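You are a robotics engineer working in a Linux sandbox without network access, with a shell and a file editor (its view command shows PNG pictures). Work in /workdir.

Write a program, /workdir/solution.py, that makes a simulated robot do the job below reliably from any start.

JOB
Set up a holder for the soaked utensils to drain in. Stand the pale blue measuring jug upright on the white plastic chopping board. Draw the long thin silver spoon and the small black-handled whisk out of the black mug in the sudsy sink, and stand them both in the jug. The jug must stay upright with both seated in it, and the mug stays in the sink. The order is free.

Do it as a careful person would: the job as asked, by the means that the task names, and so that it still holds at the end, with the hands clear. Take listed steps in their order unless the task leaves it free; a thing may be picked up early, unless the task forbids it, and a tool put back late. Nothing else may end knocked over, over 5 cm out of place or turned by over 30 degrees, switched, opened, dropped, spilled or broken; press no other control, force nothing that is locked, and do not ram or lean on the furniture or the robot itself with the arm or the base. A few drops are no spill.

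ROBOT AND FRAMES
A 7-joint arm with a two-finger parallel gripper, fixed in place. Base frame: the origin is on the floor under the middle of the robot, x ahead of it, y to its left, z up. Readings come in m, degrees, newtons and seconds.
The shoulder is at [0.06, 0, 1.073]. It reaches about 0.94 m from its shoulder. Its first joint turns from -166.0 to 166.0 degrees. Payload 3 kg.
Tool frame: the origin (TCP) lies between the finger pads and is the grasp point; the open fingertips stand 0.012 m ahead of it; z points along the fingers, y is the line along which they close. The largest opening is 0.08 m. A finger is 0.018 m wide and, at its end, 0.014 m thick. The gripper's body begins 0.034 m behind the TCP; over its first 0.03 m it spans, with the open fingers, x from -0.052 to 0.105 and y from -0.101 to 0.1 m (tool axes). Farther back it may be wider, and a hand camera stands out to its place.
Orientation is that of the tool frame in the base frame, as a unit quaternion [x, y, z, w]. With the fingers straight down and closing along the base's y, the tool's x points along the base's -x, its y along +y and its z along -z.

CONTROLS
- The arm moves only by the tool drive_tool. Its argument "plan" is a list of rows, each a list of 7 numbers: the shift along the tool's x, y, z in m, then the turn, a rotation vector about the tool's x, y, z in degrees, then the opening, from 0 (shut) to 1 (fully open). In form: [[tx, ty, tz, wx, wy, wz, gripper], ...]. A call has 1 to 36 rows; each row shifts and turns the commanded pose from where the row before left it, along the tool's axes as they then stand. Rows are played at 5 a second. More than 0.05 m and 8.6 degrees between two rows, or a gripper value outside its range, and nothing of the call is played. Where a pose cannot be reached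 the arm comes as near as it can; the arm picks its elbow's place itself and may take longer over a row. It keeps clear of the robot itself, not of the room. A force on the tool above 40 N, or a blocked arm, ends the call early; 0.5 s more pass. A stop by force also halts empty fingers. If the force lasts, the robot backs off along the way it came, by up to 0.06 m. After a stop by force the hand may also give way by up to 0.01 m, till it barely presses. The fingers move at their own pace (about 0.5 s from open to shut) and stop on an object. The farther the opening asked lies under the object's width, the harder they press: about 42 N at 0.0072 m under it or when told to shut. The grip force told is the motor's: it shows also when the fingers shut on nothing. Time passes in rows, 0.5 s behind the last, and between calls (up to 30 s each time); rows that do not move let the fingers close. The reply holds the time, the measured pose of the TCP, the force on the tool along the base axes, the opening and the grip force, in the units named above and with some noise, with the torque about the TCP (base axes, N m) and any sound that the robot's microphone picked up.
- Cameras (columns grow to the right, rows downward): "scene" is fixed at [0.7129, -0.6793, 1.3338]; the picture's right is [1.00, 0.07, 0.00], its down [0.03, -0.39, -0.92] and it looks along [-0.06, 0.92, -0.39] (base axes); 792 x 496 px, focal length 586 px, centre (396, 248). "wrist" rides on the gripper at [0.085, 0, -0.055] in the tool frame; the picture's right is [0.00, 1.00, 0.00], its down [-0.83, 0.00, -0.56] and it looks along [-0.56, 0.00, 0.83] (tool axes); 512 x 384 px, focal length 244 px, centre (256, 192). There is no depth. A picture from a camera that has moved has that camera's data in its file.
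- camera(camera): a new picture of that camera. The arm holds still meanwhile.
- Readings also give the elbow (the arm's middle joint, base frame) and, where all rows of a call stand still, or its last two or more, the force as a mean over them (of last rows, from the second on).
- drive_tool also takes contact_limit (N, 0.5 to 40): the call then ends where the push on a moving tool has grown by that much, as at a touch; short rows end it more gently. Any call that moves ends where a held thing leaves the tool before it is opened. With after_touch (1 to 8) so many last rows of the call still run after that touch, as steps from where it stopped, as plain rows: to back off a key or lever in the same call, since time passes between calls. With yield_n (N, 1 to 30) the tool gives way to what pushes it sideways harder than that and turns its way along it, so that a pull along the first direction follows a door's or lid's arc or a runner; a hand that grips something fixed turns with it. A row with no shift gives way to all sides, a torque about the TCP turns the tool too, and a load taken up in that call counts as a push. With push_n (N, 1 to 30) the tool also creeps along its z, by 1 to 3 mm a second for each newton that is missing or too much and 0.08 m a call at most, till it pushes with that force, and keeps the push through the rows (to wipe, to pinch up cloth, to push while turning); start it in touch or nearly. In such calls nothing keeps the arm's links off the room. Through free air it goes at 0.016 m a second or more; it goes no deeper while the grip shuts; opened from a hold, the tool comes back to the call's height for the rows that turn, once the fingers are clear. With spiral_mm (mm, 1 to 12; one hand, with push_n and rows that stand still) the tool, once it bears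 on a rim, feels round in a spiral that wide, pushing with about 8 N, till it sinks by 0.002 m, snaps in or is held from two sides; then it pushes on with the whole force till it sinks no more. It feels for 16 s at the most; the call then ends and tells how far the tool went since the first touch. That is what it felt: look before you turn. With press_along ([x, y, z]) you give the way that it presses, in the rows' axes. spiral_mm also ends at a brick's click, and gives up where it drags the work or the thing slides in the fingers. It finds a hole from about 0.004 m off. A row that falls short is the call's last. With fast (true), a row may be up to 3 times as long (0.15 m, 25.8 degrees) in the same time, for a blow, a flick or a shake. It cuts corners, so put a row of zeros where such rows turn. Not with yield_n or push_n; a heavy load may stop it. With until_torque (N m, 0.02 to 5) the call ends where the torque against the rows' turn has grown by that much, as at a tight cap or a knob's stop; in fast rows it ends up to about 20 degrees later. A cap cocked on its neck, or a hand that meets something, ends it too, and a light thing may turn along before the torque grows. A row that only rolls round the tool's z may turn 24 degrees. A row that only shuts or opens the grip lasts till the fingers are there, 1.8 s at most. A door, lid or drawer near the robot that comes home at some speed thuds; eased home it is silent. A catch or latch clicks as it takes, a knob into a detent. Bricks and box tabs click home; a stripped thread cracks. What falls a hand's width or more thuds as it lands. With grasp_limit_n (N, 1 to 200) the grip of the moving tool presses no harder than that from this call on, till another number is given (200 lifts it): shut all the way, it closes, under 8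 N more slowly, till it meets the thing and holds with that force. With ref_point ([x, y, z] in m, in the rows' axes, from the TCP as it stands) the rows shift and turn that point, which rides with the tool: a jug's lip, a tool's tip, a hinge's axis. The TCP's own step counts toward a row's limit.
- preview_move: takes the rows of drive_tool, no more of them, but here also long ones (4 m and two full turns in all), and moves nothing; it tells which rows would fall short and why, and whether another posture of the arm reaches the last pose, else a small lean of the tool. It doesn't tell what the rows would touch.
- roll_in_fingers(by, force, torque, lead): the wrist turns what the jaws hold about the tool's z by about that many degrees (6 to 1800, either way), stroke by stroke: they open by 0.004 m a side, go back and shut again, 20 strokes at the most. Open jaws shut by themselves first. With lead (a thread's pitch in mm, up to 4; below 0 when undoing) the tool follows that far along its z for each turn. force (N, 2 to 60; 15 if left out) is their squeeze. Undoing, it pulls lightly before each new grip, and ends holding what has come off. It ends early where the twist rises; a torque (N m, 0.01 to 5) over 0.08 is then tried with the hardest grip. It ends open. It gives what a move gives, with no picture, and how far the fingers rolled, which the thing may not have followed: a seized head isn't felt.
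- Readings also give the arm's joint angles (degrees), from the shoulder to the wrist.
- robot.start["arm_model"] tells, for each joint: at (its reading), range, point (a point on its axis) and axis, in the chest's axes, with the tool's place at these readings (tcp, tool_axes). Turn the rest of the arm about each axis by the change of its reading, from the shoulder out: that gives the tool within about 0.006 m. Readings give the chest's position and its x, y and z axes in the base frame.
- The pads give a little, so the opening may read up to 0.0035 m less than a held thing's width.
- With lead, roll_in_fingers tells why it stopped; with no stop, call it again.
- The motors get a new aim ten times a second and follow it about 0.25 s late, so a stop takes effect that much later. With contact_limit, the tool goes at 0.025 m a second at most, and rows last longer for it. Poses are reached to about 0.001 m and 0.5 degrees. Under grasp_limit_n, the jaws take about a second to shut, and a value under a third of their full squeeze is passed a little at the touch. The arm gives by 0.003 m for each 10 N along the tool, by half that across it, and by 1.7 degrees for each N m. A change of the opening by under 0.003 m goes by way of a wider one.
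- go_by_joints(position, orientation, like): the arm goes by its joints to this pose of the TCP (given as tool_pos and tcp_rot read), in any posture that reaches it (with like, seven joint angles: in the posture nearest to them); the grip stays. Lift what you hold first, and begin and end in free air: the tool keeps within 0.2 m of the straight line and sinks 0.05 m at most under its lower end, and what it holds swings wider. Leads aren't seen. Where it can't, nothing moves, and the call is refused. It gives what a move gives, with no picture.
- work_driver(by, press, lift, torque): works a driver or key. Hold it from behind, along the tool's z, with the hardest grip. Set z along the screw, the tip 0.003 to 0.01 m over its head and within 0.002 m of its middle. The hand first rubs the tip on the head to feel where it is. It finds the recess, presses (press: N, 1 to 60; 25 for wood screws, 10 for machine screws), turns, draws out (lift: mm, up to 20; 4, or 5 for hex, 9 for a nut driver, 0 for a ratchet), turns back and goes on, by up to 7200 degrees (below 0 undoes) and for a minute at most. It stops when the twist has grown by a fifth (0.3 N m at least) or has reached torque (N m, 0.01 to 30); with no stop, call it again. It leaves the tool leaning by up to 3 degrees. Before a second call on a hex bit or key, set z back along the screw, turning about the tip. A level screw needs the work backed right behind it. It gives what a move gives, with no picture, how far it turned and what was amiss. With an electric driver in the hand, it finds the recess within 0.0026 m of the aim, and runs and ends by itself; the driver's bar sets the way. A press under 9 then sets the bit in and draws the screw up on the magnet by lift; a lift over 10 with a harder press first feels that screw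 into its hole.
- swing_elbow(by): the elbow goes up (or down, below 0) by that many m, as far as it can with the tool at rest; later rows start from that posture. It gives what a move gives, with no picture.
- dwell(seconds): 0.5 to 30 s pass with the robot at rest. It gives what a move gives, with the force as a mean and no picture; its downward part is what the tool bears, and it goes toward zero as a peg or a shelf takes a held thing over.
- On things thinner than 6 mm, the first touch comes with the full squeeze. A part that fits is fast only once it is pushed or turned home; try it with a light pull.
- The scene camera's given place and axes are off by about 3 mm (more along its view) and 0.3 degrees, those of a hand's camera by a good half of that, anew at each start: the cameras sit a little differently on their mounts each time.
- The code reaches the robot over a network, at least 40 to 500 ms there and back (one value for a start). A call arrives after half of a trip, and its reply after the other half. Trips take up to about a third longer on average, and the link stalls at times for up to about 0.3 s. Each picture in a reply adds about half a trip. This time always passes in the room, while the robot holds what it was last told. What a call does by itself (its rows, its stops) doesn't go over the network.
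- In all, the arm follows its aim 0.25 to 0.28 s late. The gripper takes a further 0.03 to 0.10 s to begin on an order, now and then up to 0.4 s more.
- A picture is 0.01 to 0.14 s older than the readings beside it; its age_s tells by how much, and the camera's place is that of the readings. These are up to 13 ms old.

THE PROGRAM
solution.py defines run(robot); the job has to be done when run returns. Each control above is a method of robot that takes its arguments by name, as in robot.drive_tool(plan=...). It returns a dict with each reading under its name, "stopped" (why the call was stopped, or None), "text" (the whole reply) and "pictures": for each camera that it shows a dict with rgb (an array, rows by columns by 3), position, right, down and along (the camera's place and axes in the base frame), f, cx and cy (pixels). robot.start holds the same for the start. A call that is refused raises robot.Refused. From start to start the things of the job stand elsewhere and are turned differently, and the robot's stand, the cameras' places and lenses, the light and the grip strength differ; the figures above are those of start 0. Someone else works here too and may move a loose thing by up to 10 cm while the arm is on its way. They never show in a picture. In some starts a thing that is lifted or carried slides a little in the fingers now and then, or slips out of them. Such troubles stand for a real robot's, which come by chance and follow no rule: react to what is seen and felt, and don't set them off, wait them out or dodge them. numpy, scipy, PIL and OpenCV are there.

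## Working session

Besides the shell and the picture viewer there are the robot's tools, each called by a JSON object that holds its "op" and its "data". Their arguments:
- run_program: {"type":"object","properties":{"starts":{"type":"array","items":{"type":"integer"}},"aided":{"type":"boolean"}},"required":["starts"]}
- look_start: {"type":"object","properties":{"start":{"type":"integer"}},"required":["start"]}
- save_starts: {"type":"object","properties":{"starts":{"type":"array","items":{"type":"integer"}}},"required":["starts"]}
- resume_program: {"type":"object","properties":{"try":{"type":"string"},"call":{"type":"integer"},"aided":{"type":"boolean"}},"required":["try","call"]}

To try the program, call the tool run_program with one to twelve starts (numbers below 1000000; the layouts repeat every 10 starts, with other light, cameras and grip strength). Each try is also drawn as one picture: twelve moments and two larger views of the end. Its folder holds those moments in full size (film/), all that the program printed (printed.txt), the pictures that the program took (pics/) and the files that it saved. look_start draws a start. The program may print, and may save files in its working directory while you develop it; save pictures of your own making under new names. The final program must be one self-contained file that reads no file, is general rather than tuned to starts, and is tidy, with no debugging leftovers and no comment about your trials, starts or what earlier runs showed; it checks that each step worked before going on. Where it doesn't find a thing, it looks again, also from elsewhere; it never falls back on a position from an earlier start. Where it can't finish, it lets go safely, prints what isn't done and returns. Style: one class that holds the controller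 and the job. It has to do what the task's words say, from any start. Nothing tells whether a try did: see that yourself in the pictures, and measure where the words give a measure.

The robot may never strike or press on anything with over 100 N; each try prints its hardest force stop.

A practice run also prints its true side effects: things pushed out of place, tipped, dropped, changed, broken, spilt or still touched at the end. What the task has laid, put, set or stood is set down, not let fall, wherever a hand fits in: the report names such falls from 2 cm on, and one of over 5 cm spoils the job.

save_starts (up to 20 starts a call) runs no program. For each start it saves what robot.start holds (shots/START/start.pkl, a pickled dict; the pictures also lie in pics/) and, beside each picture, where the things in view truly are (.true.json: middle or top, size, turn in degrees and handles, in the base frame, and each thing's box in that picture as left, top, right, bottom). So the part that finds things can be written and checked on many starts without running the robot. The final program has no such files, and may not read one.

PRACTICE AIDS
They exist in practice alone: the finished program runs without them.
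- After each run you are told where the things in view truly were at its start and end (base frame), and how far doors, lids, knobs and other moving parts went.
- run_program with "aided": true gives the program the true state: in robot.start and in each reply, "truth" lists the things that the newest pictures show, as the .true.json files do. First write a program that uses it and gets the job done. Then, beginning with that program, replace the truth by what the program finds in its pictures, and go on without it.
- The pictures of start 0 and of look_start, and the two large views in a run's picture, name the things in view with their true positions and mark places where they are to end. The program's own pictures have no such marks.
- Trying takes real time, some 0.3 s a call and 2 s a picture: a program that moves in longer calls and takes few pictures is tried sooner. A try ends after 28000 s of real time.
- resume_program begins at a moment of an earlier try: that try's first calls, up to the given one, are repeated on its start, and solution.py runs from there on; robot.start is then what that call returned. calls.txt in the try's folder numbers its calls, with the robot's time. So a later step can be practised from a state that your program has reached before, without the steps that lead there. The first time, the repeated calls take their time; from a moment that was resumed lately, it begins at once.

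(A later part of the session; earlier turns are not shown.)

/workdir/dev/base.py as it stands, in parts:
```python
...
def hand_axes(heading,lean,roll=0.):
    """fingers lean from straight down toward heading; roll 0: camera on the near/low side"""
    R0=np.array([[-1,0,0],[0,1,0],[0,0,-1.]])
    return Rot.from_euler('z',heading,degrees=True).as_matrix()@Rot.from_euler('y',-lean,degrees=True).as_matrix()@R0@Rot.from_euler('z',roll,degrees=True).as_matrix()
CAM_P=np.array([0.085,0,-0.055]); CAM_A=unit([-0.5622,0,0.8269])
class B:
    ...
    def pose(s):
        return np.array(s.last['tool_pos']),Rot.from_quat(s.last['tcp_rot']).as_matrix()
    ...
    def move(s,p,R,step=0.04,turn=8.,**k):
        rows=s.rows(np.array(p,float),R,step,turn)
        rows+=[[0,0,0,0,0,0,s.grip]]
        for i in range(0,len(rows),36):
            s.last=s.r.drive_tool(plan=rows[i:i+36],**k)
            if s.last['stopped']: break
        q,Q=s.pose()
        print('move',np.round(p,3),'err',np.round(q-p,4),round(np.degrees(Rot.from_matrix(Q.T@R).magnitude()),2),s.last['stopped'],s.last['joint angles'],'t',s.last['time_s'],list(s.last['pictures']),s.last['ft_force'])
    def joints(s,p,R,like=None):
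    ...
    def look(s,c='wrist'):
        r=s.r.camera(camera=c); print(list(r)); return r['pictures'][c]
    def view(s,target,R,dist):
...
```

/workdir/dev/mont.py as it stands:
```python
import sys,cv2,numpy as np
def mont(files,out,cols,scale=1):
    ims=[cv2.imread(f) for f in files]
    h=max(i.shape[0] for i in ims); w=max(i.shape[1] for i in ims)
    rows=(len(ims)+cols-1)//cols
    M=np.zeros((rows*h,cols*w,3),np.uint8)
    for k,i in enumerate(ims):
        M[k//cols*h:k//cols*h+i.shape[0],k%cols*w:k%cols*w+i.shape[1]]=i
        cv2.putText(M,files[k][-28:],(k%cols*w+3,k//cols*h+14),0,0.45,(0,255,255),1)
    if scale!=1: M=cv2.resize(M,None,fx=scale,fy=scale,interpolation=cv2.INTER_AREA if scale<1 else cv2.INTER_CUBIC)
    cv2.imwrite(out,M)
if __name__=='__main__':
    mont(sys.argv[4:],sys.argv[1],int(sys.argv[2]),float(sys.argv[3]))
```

View /workdir/dev/m1.png

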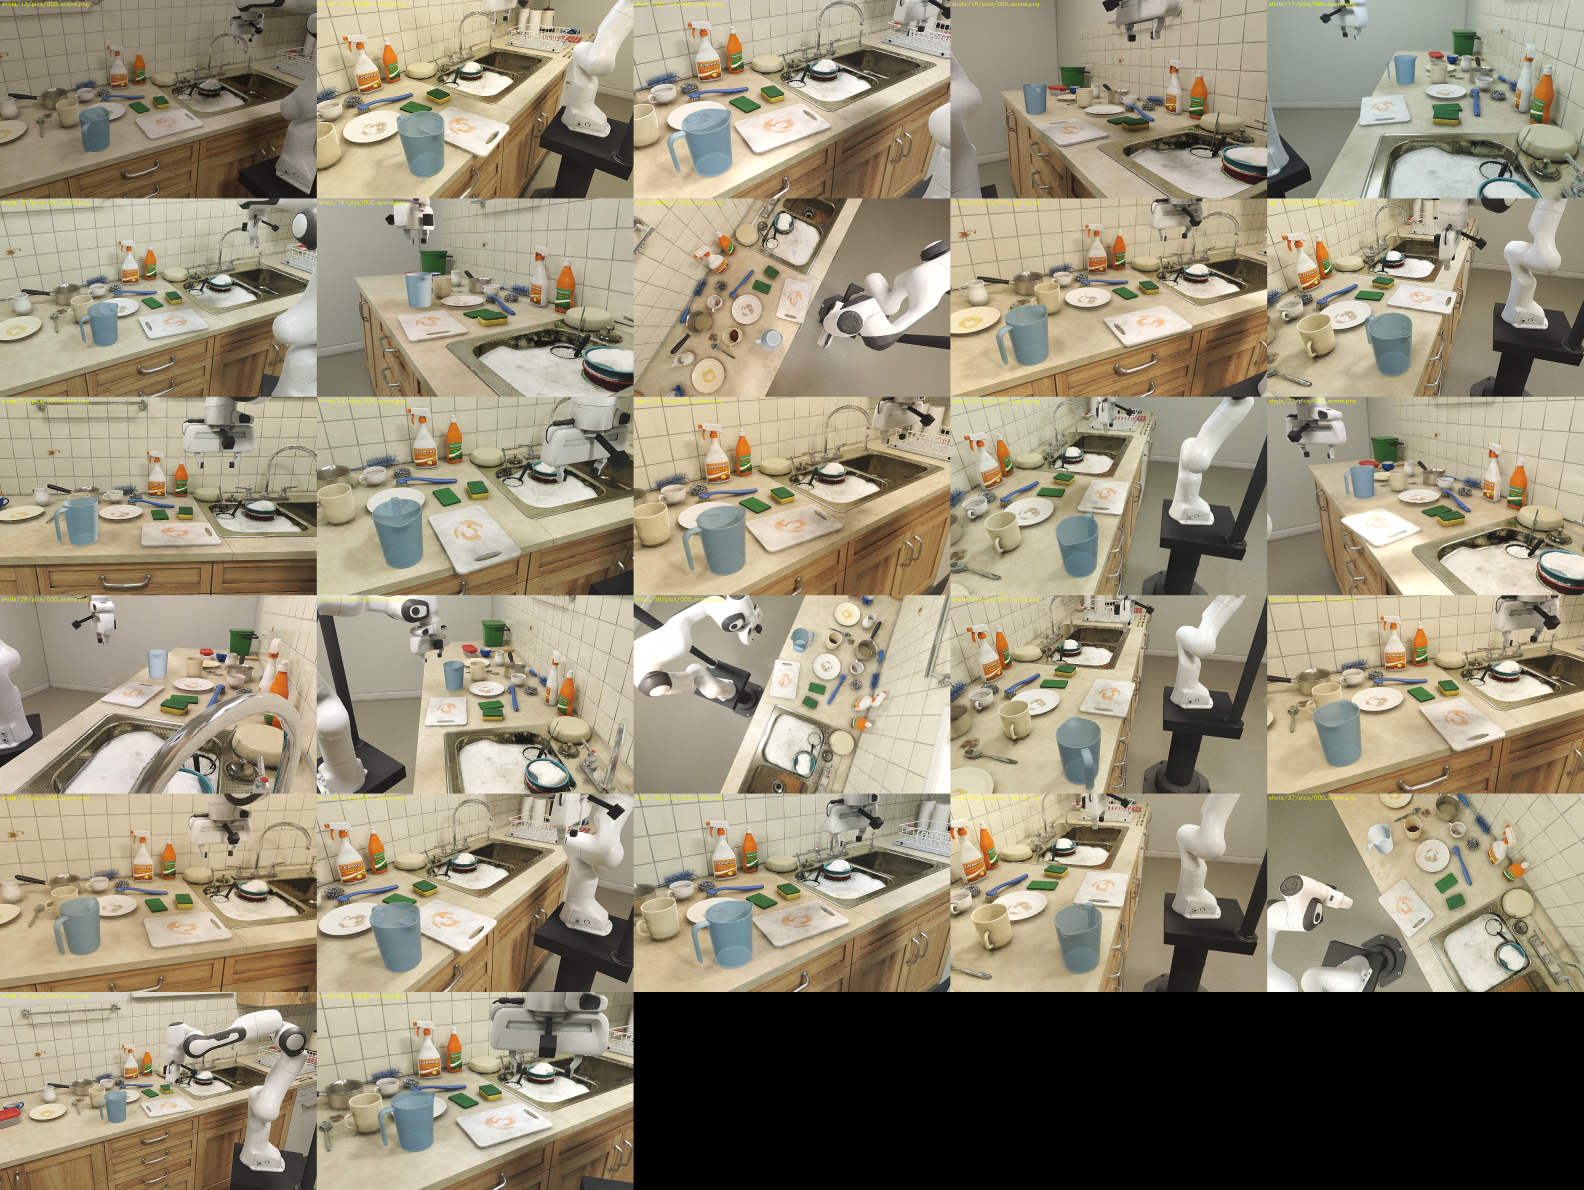

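View /workdir/dev/m2.png

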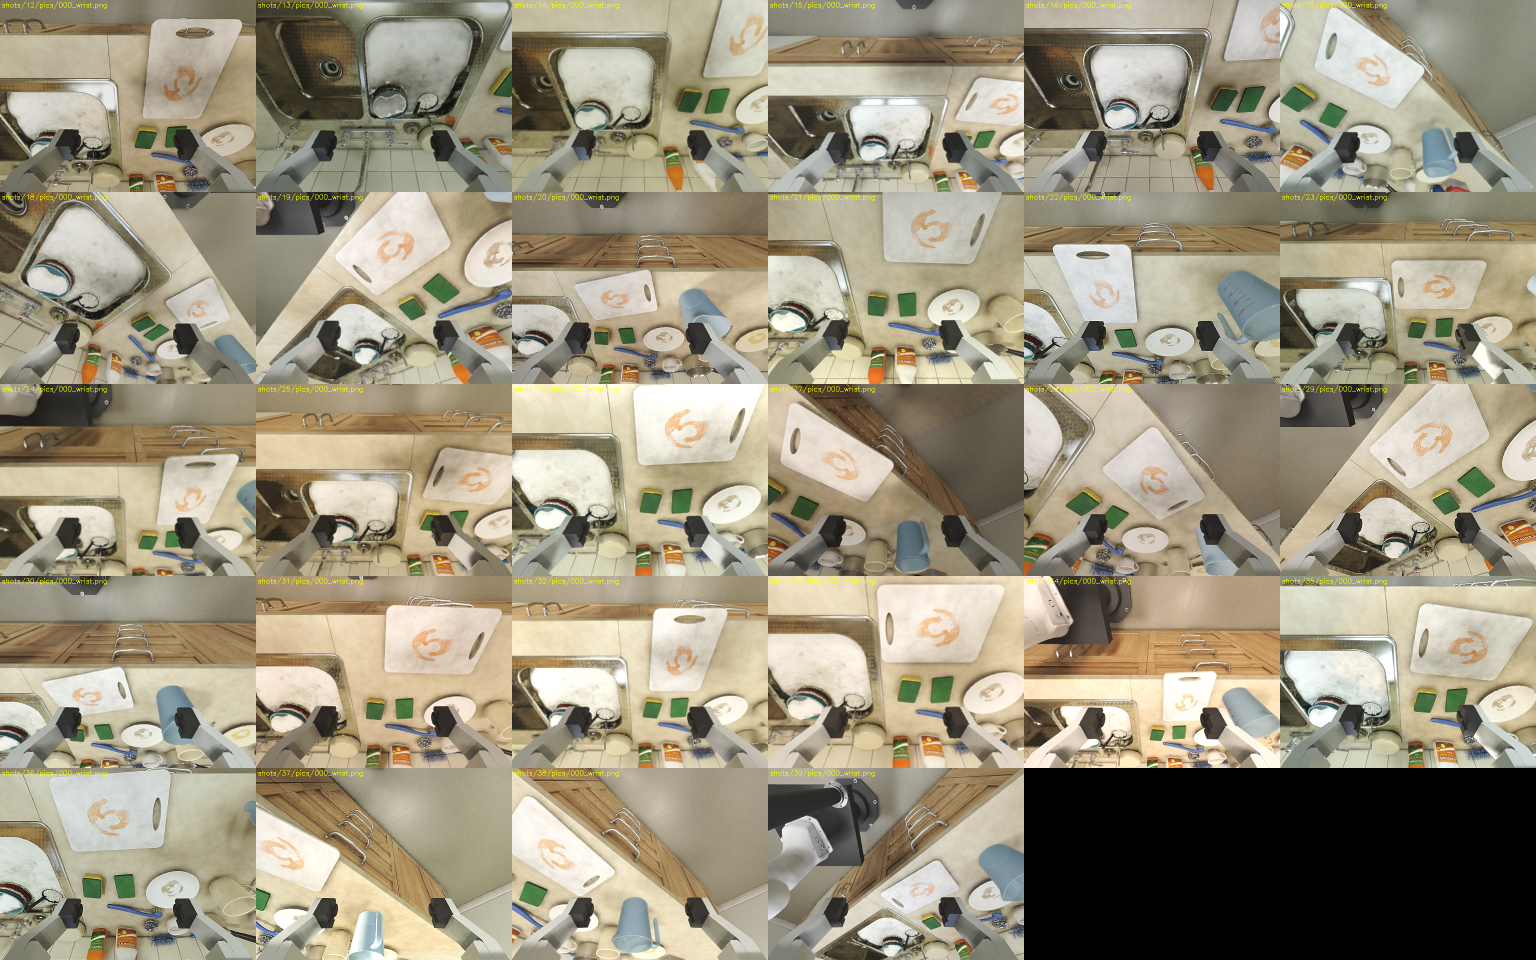

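```bash
cd /workdir; python3 - <<'E'
import re
s=open('dev/base.py').read()
s=s.replace("print(list(r)); ","")
s=s.replace("s.last['time_s'],list(s.last['pictures']),s.last['ft_force'])","s.last['time_s'],s.last['elbow'])")
s+='''    def travel(s,p,R):
        p=np.array(p,float);p0,R0=s.pose()
        S=np.array([0.06,0,0]);a0=np.arctan2(*(p0-S)[1::-1]);a1=np.arctan2(*(p-S)[1::-1])
        Z=lambda a:Rot.from_euler('z',a).as_matrix()
        q0,q1=Z(-a0)@(p0-S),Z(-a1)@(p-S);Q0,Q1=Z(-a0)@R0,Z(-a1)@R
        rv=Rot.from_matrix(Q0.T@Q1).as_rotvec()
        n=int(np.ceil(max((np.linalg.norm(q1-q0)+abs(a1-a0)*max(q0[0],q1[0]))/0.045,np.degrees(np.linalg.norm(rv)+abs(a1-a0))/8,1)))
        rows=[];pc,Rc=p0,R0
        for t in np.linspace(0,1,n+1)[1:]:
            A=Z(a0+t*(a1-a0));pn=S+A@(q0+t*(q1-q0));Rn=A@Q0@Rot.from_rotvec(rv*t).as_matrix()
            rows.append([float(x) for x in (*(Rc.T@(pn-pc)),*np.degrees(Rot.from_matrix(Rc.T@Rn).as_rotvec()),s.grip)]);pc,Rc=pn,Rn
        for i in range(0,len(rows),36):
            s.last=s.r.drive_tool(plan=rows[i:i+36])
        q,Q=s.pose()
        print('travel',np.round(p,3),'err',np.round(q-p,4),s.last['stopped'],s.last['joint angles'],'t',s.last['time_s'],s.last['elbow'])
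    def elbow(s,by=0.3):
        s.last=s.r.swing_elbow(by=by); print('  elbow',s.last['stopped'],s.last['joint angles'],'t',s.last['time_s'],s.last['elbow'])
def hd(p): return np.degrees(np.arctan2(p[1],p[0]-0.06))
def dirv(h): return np.array([np.cos(np.radians(h)),np.sin(np.radians(h)),0])
def truth(robot):
    T={t['name']:t for t in robot.start['truth']}
    sp=T['long spoon']; rot=sp['yaw']+158; rot=(rot+180)%360-180
    Z=Rot.from_euler('z',rot,degrees=True).as_matrix()
    W=lambda p:np.array(sp['centre'])+Z@(np.array(p)-[0.907,-0.096,0.87])
    j=T['measuring jug']; jug=np.array([*j['centre'][:2],0.9])-0.013*dirv(j['yaw'])
    return T,W,jug
'''
open('dev/base.py','w').write(s)
E
cat > dev/ex2.py <<'E'
def run(robot):
    b=B(robot); T,W,jug=truth(robot)
    p,R=b.pose(); b.move([p[0],p[1],1.33],R)
    for h in (-35,20,75):
        b.travel(np.array([0.06,0,1.36])+0.42*dirv(h),hand_axes(h,-8)); b.look()
    b.elbow()
    h=hd(jug)
    for dh in (30,-30):
        R=hand_axes(h+dh,12); cam=jug+[0,0,0.32]-0.19*dirv(h+dh)
        b.travel(cam-R@CAM_P,R); b.look()
    bd=np.array(T['plastic board']['centre']); h=hd(bd); R=hand_axes(h,-12)
    b.travel(bd+[0,0,0.36]-0.08*dirv(h)-R@CAM_P,R); b.look()
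    M=W([0.862,-0.094,0.847]); h=hd(M)
    R=hand_axes(h,8); b.travel(M+[0,0,0.33]-0.2*dirv(h)-R@CAM_P,R); b.elbow(); b.look()
    for dh in (35,0,-35):
        R=hand_axes(h+dh,28); cam=M+[0,0,0.205]-0.15*dirv(h+dh)
        b.travel(cam-R@CAM_P,R); b.look()
    b.elbow()
E
cat dev/base.py dev/ex2.py > solution.py
```

```text
(no output)
```

{"op": "run_program", "data": {"starts": [7,13], "aided": true}}

```text
start 7: the program ran to its end; ended at 36 s after 24 calls; force stops 0; side effects: none; picture: runs/005_start7/film.png
truly, at the start (base frame, m): measuring jug middle [0.782, 0.035, 0.972], turned 154.0 degrees; plastic board middle [0.476, -0.199, 0.905], turned -124.0 degrees; long spoon middle [0.538, -0.745, 0.87], turned 157.0 degrees; small whisk middle [0.484, -0.736, 0.845], turned 39.0 degrees
truly, at the end (base frame, m): measuring jug middle [0.782, 0.035, 0.972], turned 154.0 degrees; plastic board middle [0.476, -0.199, 0.905], turned -124.0 degrees; long spoon middle [0.538, -0.745, 0.87], turned 157.0 degrees; small whisk middle [0.484, -0.736, 0.845], turned 39.0 degrees; sink stopper middle [0.537, -0.835, 0.92], turned -127.0 degrees; enamel dish middle [0.664, -0.792, 0.925], turned -115.0 degrees; sponge middle [0.576, -0.456, 0.916]; mug middle [0.493, -0.704, 0.798], turned 153.0 degrees; bowl middle [0.372, -0.817, 0.882], turned -135.0 degrees; hot tap middle [0.495, -0.92, 0.96], turned to 0.0 degrees (shut 0.0, open 80.0); bowl middle [0.372, -0.817, 0.854], turned -135.0 degrees; bowl middle [0.372, -0.817, 0.826], turned -135.0 degrees; washing-up liquid middle [0.806, -0.714, 1.012], turned -127.0 degrees; scouring pad middle [0.672, -0.382, 0.905]; spray bottle middle [0.902, -0.604, 1.035], turned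 -150.0 degrees; tap spout middle [0.321, -1.009, 1.127], turned to 50.0 degrees (shut -50.0, open 50.0)
truly, parts that move: top kitchen drawer slides from 0 (shut) to 475 (open) mm: 0 at the start, 0 to 0 on the way, 0 at the end; hot tap turns from 0 (shut) to 80 (open) degrees: 0 at the start, 0 to 0 on the way, 0 at the end; cold tap turns from 0 (shut) to 80 (open) degrees: 0 at the start, 0 to 0 on the way, 0 at the end; tap spout turns from -50 (shut) to 50 (open) degrees: 50 at the start, 50 to 50 on the way, 50 at the end
move [ 0.378 -0.106  1.33 ] err [-0.0005  0.0005  0.0002] 0.0 None [-12.0, -35.0, -3.9, 113.3, -2.3, 101.6, -15.6] t 1.6 [-0.0508, 0.0192, 1.3796]
travel [ 0.404 -0.241  1.36 ] err [ 0.0009 -0.0007 -0.0026] None [-21.7, -12.8, -10.9, 88.2, -1.9, 112.5, 2.1] t 3.3 [0.0644, -0.0188, 1.3979]
travel [0.455 0.144 1.36 ] err [-0.002  -0.0012  0.0014] None [2.0, -13.3, 14.6, 87.7, 2.6, 113.2, -2.9] t 6.1 [0.0634, 0.0207, 1.3993]
travel [0.169 0.406 1.36 ] err [ 0.0006 -0.0013  0.0011] None [25.1, -17.4, 38.3, 87.4, 9.7, 114.1, -10.5] t 8.9 [0.0075, 0.0318, 1.3938]
  elbow None [49.9, -13.7, 19.9, 87.7, 4.4, 113.1, -4.7] t 10.6 [0.0384, 0.0166, 1.3962]
travel [ 0.713 -0.022  1.184] err [ 0.0014  0.0021 -0.0012] None [9.5, 11.0, -14.6, 91.0, 10.9, 68.9, -40.3] t 16.4 [0.2024, 0.0009, 1.3699]
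travel [0.709 0.074 1.184] err [0.0001 0.0009 0.001 ] None [26.8, 11.1, -20.5, 91.1, -3.2, 68.5, 36.1] t 19.4 [0.1912, 0.0365, 1.371]
travel [ 0.469 -0.195  1.194] err [ 0.0009 -0.0024  0.0018] None [10.2, -13.6, -31.8, 111.0, -6.3, 92.5, 5.9] t 23.0 [0.0572, -0.0426, 1.3973]
travel [ 0.45  -0.62   1.134] err [-0.0007  0.0027 -0.0024] None [-27.5, 35.3, -44.9, 70.8, 25.8, 75.7, -12.2] t 27.2 [0.2376, -0.1576, 1.299]
  elbow None [-50.0, 28.6, -10.7, 71.8, 5.4, 72.3, -2.7] t 28.9 [0.1916, -0.1786, 1.3089]
travel [ 0.462 -0.693  1.043] err [ 0.0001 -0.0006  0.0001] None [-64.4, 37.8, 2.5, 74.8, 22.0, 47.5, -51.9] t 31.1 [0.1752, -0.2339, 1.2728]
travel [ 0.481 -0.67   1.043] err [ 0.001  -0.0011  0.0014] None [-46.8, 33.5, -13.6, 85.3, 12.5, 34.0, -7.1] t 33.1 [0.2096, -0.1884, 1.2933]
travel [ 0.51  -0.663  1.043] err [ 0.0002  0.0007 -0.001 ] None [-31.4, 41.4, -30.4, 75.6, 1.4, 45.7, 40.7] t 34.9 [0.2606, -0.1717, 1.2632]
  elbow None [-38.0, 39.3, -20.9, 75.7, -7.2, 45.6, 44.8] t 36.2 [0.2462, -0.1823, 1.269]

start 13: the program ran to its end; ended at 36 s after 24 calls; force stops 0; side effects: none; picture: runs/005_start13/film.png
truly, at the start (base frame, m): measuring jug middle [0.391, 0.8, 0.972], turned 142.0 degrees; plastic board middle [0.43, 0.44, 0.905], turned -90.0 degrees; long spoon middle [0.807, 0.154, 0.87], turned -158.0 degrees; small whisk middle [0.763, 0.122, 0.845], turned 84.0 degrees; tap spout middle [0.84, -0.187, 1.127], turned to 50.0 degrees (shut -50.0, open 50.0); bowl middle [0.741, -0.015, 0.882], turned -90.0 degrees; bowl middle [0.741, -0.015, 0.854], turned -90.0 degrees
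truly, at the end (base frame, m): measuring jug middle [0.391, 0.8, 0.972], turned 142.0 degrees; plastic board middle [0.43, 0.44, 0.905], turned -90.0 degrees; long spoon middle [0.807, 0.154, 0.87], turned -158.0 degrees; small whisk middle [0.763, 0.122, 0.845], turned 84.0 degrees; sink stopper middle [0.87, 0.089, 0.92], turned -82.0 degrees; enamel dish middle [0.929, 0.21, 0.925], turned -70.0 degrees; bowl middle [0.741, -0.015, 0.882], turned -90.0 degrees; mug middle [0.746, 0.151, 0.798], turned -162.0 degrees; sponge middle [0.63, 0.385, 0.916]; hot tap middle [0.9, -0.001, 0.96], turned to 0.0 degrees (shut 0.0, open 80.0); bowl middle [0.741, -0.015, 0.854], turned -90.0 degrees; bowl middle [0.741, -0.015, 0.826], turned -90.0 degrees; washing-up liquid middle [0.975, 0.365, 1.012], turned -82.0 degrees; scouring pad middle [0.645, 0.505, 0.905]; tap spout middle [0.84, -0.187, 1.127], turned to 50.0 degrees (shut -50.0, open 50.0); spray bottle middle [0.965, 0.51, 1.035], turned -105.0 degrees
truly, parts that move: tap spout turns from -50 (shut) to 50 (open) degrees: 50 at the start, 50 to 50 on the way, 50 at the end; top kitchen drawer slides from 0 (shut) to 475 (open) mm: 0 at the start, 0 to 0 on the way, 0 at the end; hot tap turns from 0 (shut) to 80 (open) degrees: 0 at the start, 0 to 0 on the way, 0 at the end; cold tap turns from 0 (shut) to 80 (open) degrees: 0 at the start, 0 to 0 on the way, 0 at the end
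move [ 0.516 -0.04   1.33 ] err [ 0.0006 -0.0021 -0.0011] 0.0 None [-1.4, -14.3, -3.2, 96.1, -0.8, 98.2, -4.6] t 1.5 [0.0609, -0.0043, 1.3995]
travel [ 0.404 -0.241  1.36 ] err [-0.0014  0.0012 -0.0007] None [-14.4, -13.9, -16.6, 88.4, -3.4, 112.7, 3.6] t 3.8 [0.0542, -0.0212, 1.3986]
travel [0.455 0.144 1.36 ] err [0.0014 0.0025 0.002 ] None [8.5, -12.0, 9.8, 86.5, 1.5, 113.6, -1.4] t 7.0 [0.074, 0.0164, 1.3974]
travel [0.169 0.406 1.36 ] err [-0.0028 -0.0033 -0.0004] None [31.0, -17.3, 34.0, 88.7, 8.6, 113.2, -8.9] t 10.5 [0.0102, 0.025, 1.3954]
  elbow None [31.0, -17.4, 33.8, 88.8, 8.8, 113.1, -9.0] t 12.1 [0.0129, 0.021, 1.3965]
travel [0.412 0.697 1.184] err [-0.0051 -0.007   0.004 ] None [53.0, 52.7, 30.4, 25.7, -18.6, 94.4, -29.1] t 15.7 [0.2046, 0.261, 1.2069]
travel [0.325 0.735 1.184] err [ 0.0057 -0.0038 -0.0011] None [67.9, 50.5, 10.8, 28.1, -14.6, 91.4, 29.6] t 19.1 [0.1582, 0.2805, 1.2129]
travel [0.425 0.434 1.194] err [-0.0004 -0.0009  0.0005] None [35.8, 9.4, 15.7, 86.8, -2.1, 96.0, 2.0] t 22.7 [0.1519, 0.0907, 1.3721]
travel [0.656 0.133 1.134] err [ 0.002   0.0011 -0.0015] None [14.5, 4.9, -2.0, 105.2, 0.2, 62.2, -0.4] t 26.2 [0.1668, 0.0229, 1.3809]
  elbow None [14.6, 4.8, -2.0, 105.4, 0.0, 62.1, -0.3] t 27.4 [0.1668, 0.0229, 1.3809]
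travel [0.729 0.12  1.043] err [ 0.0016 -0.0007  0.0032] None [4.7, 15.3, 3.3, 109.0, 28.3, 37.0, -59.7] t 30.0 [0.2234, 0.017, 1.3556]
travel [0.714 0.145 1.043] err [-0.0009  0.0002 -0.001 ] None [20.8, 12.0, -8.3, 117.9, 4.6, 22.1, -3.2] t 32.3 [0.2026, 0.0413, 1.3634]
travel [0.717 0.175 1.043] err [ 0.0006 -0.0008 -0.0007] None [38.3, 16.5, -22.6, 109.8, -20.6, 35.0, 55.1] t 34.6 [0.2078, 0.0778, 1.3515]
  elbow None [38.2, 16.5, -22.5, 109.8, -20.5, 34.9, 54.8] t 36.2 [0.2078, 0.0778, 1.3515]
```

```bash
cd /workdir; cat > dev/quiet.py <<'E'
import builtins
def print(*a):
    with open('log.txt','a') as f: builtins.print(*a,file=f)
E
cat dev/quiet.py dev/base.py dev/ex2.py > solution.py; python3 dev/mont.py dev/m1.png 4 0.75 runs/005_start7/pics/0{0[1-9],[1-9]?}_wrist.png runs/005_start13/pics/0{2}?_wrist.png 2>/dev/null || python3 dev/mont.py dev/m1.png 4 0.75 $(ls runs/005_start7/pics/*_wrist.png | tail -n +2) $(ls runs/005_start13/pics/*_wrist.png | tail -n 2)
```

```text
(no output)
```

{"op": "run_program", "data": {"starts": [37,34,12,28,19,26], "aided": true}}

```text
start 37: the program ran to its end; ended at 39 s after 24 calls; force stops 0; side effects: none; picture: runs/006_start37/film.png
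truly, at the start (base frame, m): measuring jug middle [0.782, 0.035, 0.972], turned 154.0 degrees; plastic board middle [0.476, -0.199, 0.905], turned -124.0 degrees; long spoon middle [0.538, -0.745, 0.87], turned 157.0 degrees; small whisk middle [0.484, -0.736, 0.845], turned 39.0 degrees
truly, at the end (base frame, m): measuring jug middle [0.782, 0.035, 0.972], turned 154.0 degrees; plastic board middle [0.476, -0.199, 0.905], turned -124.0 degrees; long spoon middle [0.538, -0.745, 0.87], turned 157.0 degrees; small whisk middle [0.484, -0.736, 0.845], turned 39.0 degrees; sink stopper middle [0.537, -0.835, 0.92], turned -127.0 degrees; enamel dish middle [0.664, -0.792, 0.925], turned -115.0 degrees; sponge middle [0.576, -0.456, 0.916]; mug middle [0.493, -0.704, 0.798], turned 153.0 degrees; bowl middle [0.372, -0.817, 0.882], turned -135.0 degrees; hot tap middle [0.495, -0.92, 0.96], turned to 0.0 degrees (shut 0.0, open 80.0); bowl middle [0.372, -0.817, 0.854], turned -135.0 degrees; bowl middle [0.372, -0.817, 0.826], turned -135.0 degrees; washing-up liquid middle [0.806, -0.714, 1.012], turned -127.0 degrees; scouring pad middle [0.672, -0.382, 0.905]; spray bottle middle [0.902, -0.604, 1.035], turned -150.0 degrees; tap spout middle [0.321, -1.009, 1.127], turned to 50.0 degrees (shut -50.0, open 50.0)
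truly, parts that move: top kitchen drawer slides from 0 (shut) to 475 (open) mm: 0 at the start, 0 to 0 on the way, 0 at the end; hot tap turns from 0 (shut) to 80 (open) degrees: 0 at the start, 0 to 0 on the way, 0 at the end; tap spout turns from -50 (shut) to 50 (open) degrees: 50 at the start, 50 to 50 on the way, 50 at the end; cold tap turns from 0 (shut) to 80 (open) degrees: 0 at the start, 0 to 0 on the way, 0 at the end

start 34: the program ran to its end; ended at 39 s after 24 calls; force stops 0; side effects: none; picture: runs/006_start34/film.png
truly, at the start (base frame, m): measuring jug middle [0.341, 0.752, 0.972], turned -2.0 degrees; plastic board middle [0.343, 0.552, 0.905], turned -177.0 degrees; long spoon middle [0.757, 0.204, 0.87], turned -158.0 degrees; small whisk middle [0.713, 0.172, 0.845], turned 84.0 degrees
truly, at the end (base frame, m): measuring jug middle [0.341, 0.752, 0.972], turned -2.0 degrees; plastic board middle [0.343, 0.552, 0.905], turned -177.0 degrees; long spoon middle [0.757, 0.204, 0.87], turned -158.0 degrees; small whisk middle [0.713, 0.172, 0.845], turned 84.0 degrees; sink stopper middle [0.82, 0.139, 0.92], turned -82.0 degrees; enamel dish middle [0.879, 0.26, 0.925], turned -70.0 degrees; bowl middle [0.691, 0.035, 0.882], turned -90.0 degrees; mug middle [0.696, 0.201, 0.798], turned -162.0 degrees; sponge middle [0.58, 0.435, 0.916]; hot tap middle [0.85, 0.049, 0.96], turned to 0.0 degrees (shut 0.0, open 80.0); bowl middle [0.691, 0.035, 0.854], turned -90.0 degrees; bowl middle [0.691, 0.035, 0.826], turned -90.0 degrees; washing-up liquid middle [0.925, 0.415, 1.012], turned -82.0 degrees; scouring pad middle [0.595, 0.555, 0.905]; tap spout middle [0.79, -0.137, 1.127], turned to 50.0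 degrees (shut -50.0, open 50.0); spray bottle middle [0.915, 0.56, 1.035], turned -105.0 degrees
truly, parts that move: top kitchen drawer slides from 0 (shut) to 475 (open) mm: 0 at the start, 0 to 0 on the way, 0 at the end; hot tap turns from 0 (shut) to 80 (open) degrees: 0 at the start, 0 to 0 on the way, 0 at the end; tap spout turns from -50 (shut) to 50 (open) degrees: 50 at the start, 50 to 50 on the way, 50 at the end; cold tap turns from 0 (shut) to 80 (open) degrees: 0 at the start, 0 to 0 on the way, 0 at the end

start 12: the program ran to its end; ended at 35 s after 24 calls; force stops 0; side effects: none; picture: runs/006_start12/film.png
truly, at the start (base frame, m): measuring jug middle [0.495, 0.605, 0.972], turned -21.0 degrees; plastic board middle [0.499, 0.216, 0.905], turned 180.0 degrees; long spoon middle [0.907, -0.096, 0.87], turned -158.0 degrees; jug top [0.481, 0.61, 0.904], turned -21.0 degrees; small whisk middle [0.863, -0.129, 0.845], turned 84.0 degrees; sponge middle [0.73, 0.135, 0.916]; scouring pad middle [0.745, 0.255, 0.905]
truly, at the end (base frame, m): measuring jug middle [0.495, 0.605, 0.972], turned -21.0 degrees; plastic board middle [0.499, 0.216, 0.905], turned 180.0 degrees; long spoon middle [0.907, -0.096, 0.87], turned -158.0 degrees; jug top [0.481, 0.61, 0.904], turned -21.0 degrees; small whisk middle [0.863, -0.129, 0.845], turned 84.0 degrees; sink stopper middle [0.97, -0.161, 0.92], turned -82.0 degrees; enamel dish middle [1.029, -0.04, 0.925], turned -70.0 degrees; sponge middle [0.73, 0.135, 0.916]; mug middle [0.846, -0.1, 0.798], turned -162.0 degrees; bowl middle [0.841, -0.265, 0.882], turned -90.0 degrees; hot tap middle [1.0, -0.251, 0.96], turned to 0.0 degrees (shut 0.0, open 80.0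); bowl middle [0.841, -0.265, 0.854], turned -90.0 degrees; bowl middle [0.841, -0.265, 0.826], turned -90.0 degrees; washing-up liquid middle [1.075, 0.115, 1.012], turned -82.0 degrees; scouring pad middle [0.745, 0.255, 0.905]; spray bottle middle [1.065, 0.26, 1.035], turned -105.0 degrees
truly, parts that move: hot tap turns from 0 (shut) to 80 (open) degrees: 0 at the start, 0 to 0 on the way, 0 at the end; tap spout turns from -50 (shut) to 50 (open) degrees: 50 at the start, 50 to 50 on the way, 50 at the end

start 28: the program ran to its end; ended at 35 s after 24 calls; force stops 0; side effects: none; picture: runs/006_start28/film.png
truly, at the start (base frame, m): measuring jug middle [0.816, 0.079, 0.972], turned 61.0 degrees; plastic board middle [0.581, -0.146, 0.905], turned 38.0 degrees; long spoon middle [0.609, -0.674, 0.87], turned 157.0 degrees; small whisk middle [0.555, -0.666, 0.845], turned 39.0 degrees; sponge middle [0.647, -0.385, 0.916]; scouring pad middle [0.742, -0.311, 0.905]
truly, at the end (base frame, m): measuring jug middle [0.816, 0.079, 0.972], turned 61.0 degrees; plastic board middle [0.581, -0.146, 0.905], turned 38.0 degrees; long spoon middle [0.609, -0.674, 0.87], turned 157.0 degrees; small whisk middle [0.555, -0.666, 0.845], turned 39.0 degrees; sink stopper middle [0.608, -0.764, 0.92], turned -127.0 degrees; enamel dish middle [0.735, -0.721, 0.925], turned -115.0 degrees; sponge middle [0.647, -0.385, 0.916]; mug middle [0.564, -0.633, 0.798], turned 153.0 degrees; bowl middle [0.443, -0.747, 0.882], turned -135.0 degrees; hot tap middle [0.565, -0.849, 0.96], turned to 0.0 degrees (shut 0.0, open 80.0); bowl middle [0.443, -0.747, 0.854], turned -135.0 degrees; bowl middle [0.443, -0.747, 0.826], turned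 -135.0 degrees; washing-up liquid middle [0.877, -0.643, 1.012], turned -127.0 degrees; scouring pad middle [0.742, -0.311, 0.905]; tap spout middle [0.391, -0.938, 1.127], turned to 50.0 degrees (shut -50.0, open 50.0); spray bottle middle [0.972, -0.534, 1.035], turned -150.0 degrees
truly, parts that move: top kitchen drawer slides from 0 (shut) to 475 (open) mm: 0 at the start, 0 to 0 on the way, 0 at the end; hot tap turns from 0 (shut) to 80 (open) degrees: 0 at the start, 0 to 0 on the way, 0 at the end; tap spout turns from -50 (shut) to 50 (open) degrees: 50 at the start, 50 to 50 on the way, 50 at the end; cold tap turns from 0 (shut) to 80 (open) degrees: 0 at the start, 0 to 0 on the way, 0 at the end

start 19: the program ran to its end; ended at 41 s after 24 calls; force stops 0; side effects: none; picture: runs/006_start19/film.png
truly, at the start (base frame, m): measuring jug middle [-0.002, 0.745, 0.972], turned 141.0 degrees; plastic board middle [0.174, 0.492, 0.905], turned -50.0 degrees; long spoon middle [0.674, 0.538, 0.87], turned -113.0 degrees; small whisk middle [0.666, 0.484, 0.845], turned 129.0 degrees; sponge middle [0.385, 0.576, 0.916]; scouring pad middle [0.311, 0.672, 0.905]; side plate middle [0.191, 0.806, 0.91], turned -45.0 degrees
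truly, at the end (base frame, m): measuring jug middle [-0.002, 0.745, 0.972], turned 141.0 degrees; plastic board middle [0.174, 0.492, 0.905], turned -50.0 degrees; long spoon middle [0.674, 0.538, 0.87], turned -113.0 degrees; small whisk middle [0.666, 0.484, 0.845], turned 129.0 degrees; sink stopper middle [0.764, 0.537, 0.92], turned -37.0 degrees; enamel dish middle [0.721, 0.664, 0.925], turned -25.0 degrees; sponge middle [0.385, 0.576, 0.916]; mug middle [0.633, 0.493, 0.798], turned -117.0 degrees; bowl middle [0.747, 0.372, 0.882], turned -45.0 degrees; hot tap middle [0.849, 0.494, 0.96], turned to 0.0 degrees (shut 0.0, open 80.0); bowl middle [0.747, 0.372, 0.854], turned -45.0 degrees; bowl middle [0.747, 0.372, 0.826], turned -45.0 degrees; washing-up liquid middle [0.643, 0.806, 1.012], turned -37.0 degrees; scouring pad middle [0.311, 0.672, 0.905]; tap spout middle [0.938, 0.321, 1.127], turned to 50.0 degrees (shut -50.0, open 50.0); spray bottle middle [0.534, 0.902, 1.035], turned -60.0 degrees
truly, parts that move: top kitchen drawer slides from 0 (shut) to 475 (open) mm: 0 at the start, 0 to 0 on the way, 0 at the end; hot tap turns from 0 (shut) to 80 (open) degrees: 0 at the start, 0 to 0 on the way, 0 at the end; tap spout turns from -50 (shut) to 50 (open) degrees: 50 at the start, 50 to 50 on the way, 50 at the end; cold tap turns from 0 (shut) to 80 (open) degrees: 0 at the start, 0 to 0 on the way, 0 at the end

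start 26: the program ran to its end; ended at 34 s after 24 calls; force stops 0; side effects: none; picture: runs/006_start26/film.png
truly, at the start (base frame, m): measuring jug middle [0.408, 0.574, 0.972], turned -94.0 degrees; plastic board middle [0.435, 0.178, 0.905], turned 93.0 degrees; long spoon middle [0.857, -0.146, 0.87], turned -158.0 degrees; small whisk middle [0.813, -0.178, 0.845], turned 84.0 degrees; sponge middle [0.68, 0.085, 0.916]; scouring pad middle [0.695, 0.205, 0.905]
truly, at the end (base frame, m): measuring jug middle [0.408, 0.574, 0.972], turned -94.0 degrees; plastic board middle [0.435, 0.178, 0.905], turned 93.0 degrees; long spoon middle [0.857, -0.146, 0.87], turned -158.0 degrees; small whisk middle [0.813, -0.178, 0.845], turned 84.0 degrees; sink stopper middle [0.92, -0.211, 0.92], turned -82.0 degrees; enamel dish middle [0.979, -0.09, 0.925], turned -70.0 degrees; sponge middle [0.68, 0.085, 0.916]; mug middle [0.796, -0.149, 0.798], turned -162.0 degrees; bowl middle [0.791, -0.315, 0.882], turned -90.0 degrees; hot tap middle [0.95, -0.301, 0.96], turned to 0.0 degrees (shut 0.0, open 80.0); bowl middle [0.791, -0.315, 0.854], turned -90.0 degrees; bowl middle [0.791, -0.315, 0.826], turned -90.0 degrees; washing-up liquid middle [1.025, 0.065, 1.012], turned -82.0 degrees; scouring pad middle [0.695, 0.205, 0.905]; spray bottle middle [1.015, 0.21, 1.035], turned -105.0 degrees; tap spout middle [0.89, -0.487, 1.127], turned to 50.0 degrees (shut -50.0, open 50.0)
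truly, parts that move: hot tap turns from 0 (shut) to 80 (open) degrees: 0 at the start, 0 to 0 on the way, 0 at the end; tap spout turns from -50 (shut) to 50 (open) degrees: 50 at the start, 50 to 50 on the way, 50 at the end; cold tap turns from 0 (shut) to 80 (open) degrees: 0 at the start, 0 to 0 on the way, 0 at the end
```

View /workdir/dev/m1.png

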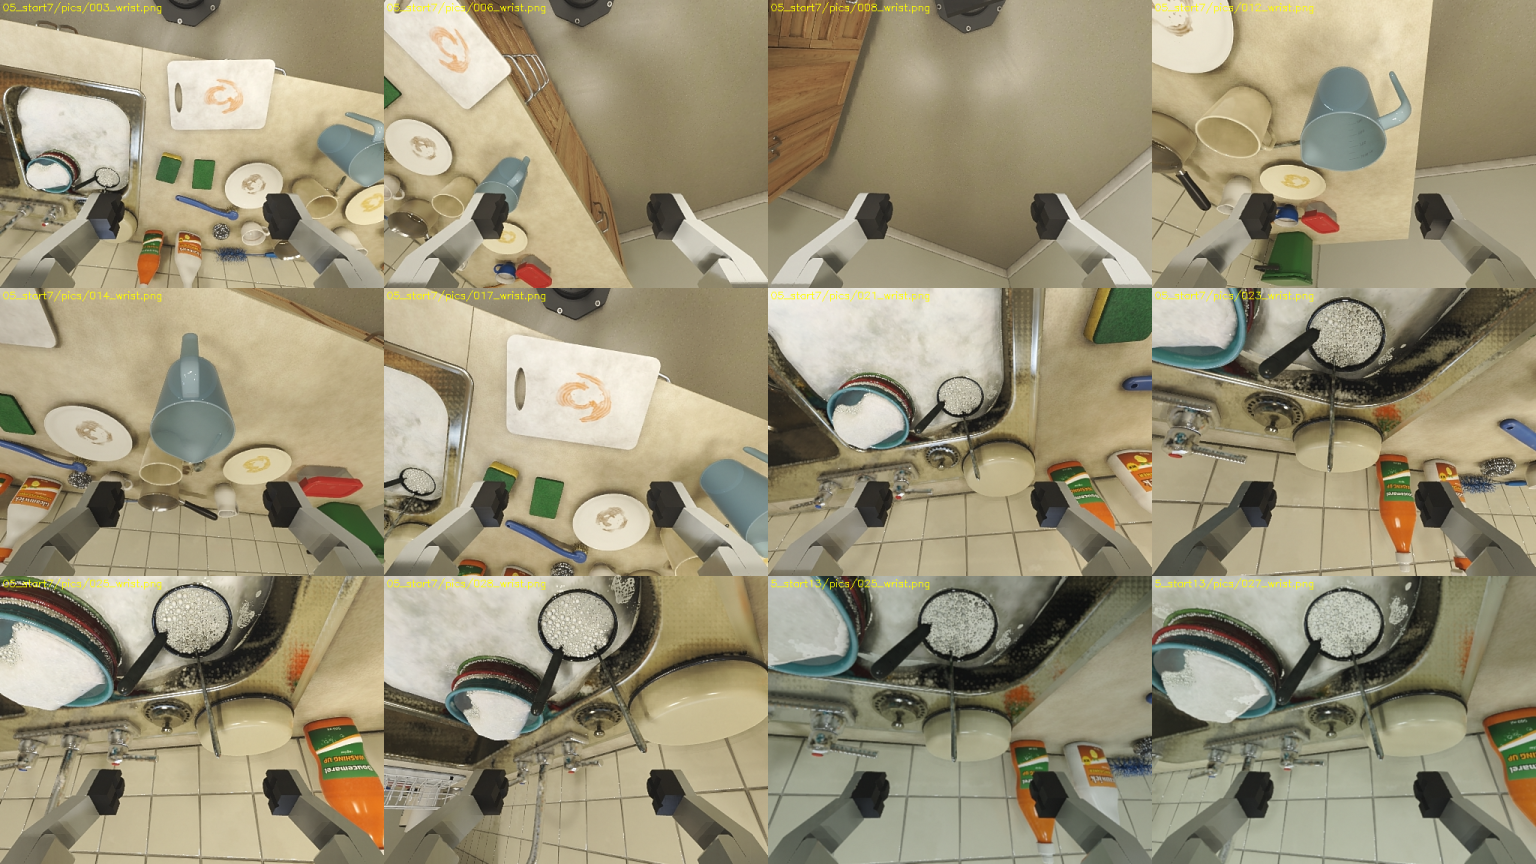

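```bash
cd /workdir; F=""; for s in 37 34 28 19; do a=($(ls runs/006_start$s/pics/*_wrist.png)); F="$F ${a[4]} ${a[5]} ${a[6]} ${a[9]}"; done; python3 dev/mont.py dev/m1.png 4 0.75 $F; grep -h "stop\|None" runs/006*/log.txt | grep -v None
```

```text
(no output)
```

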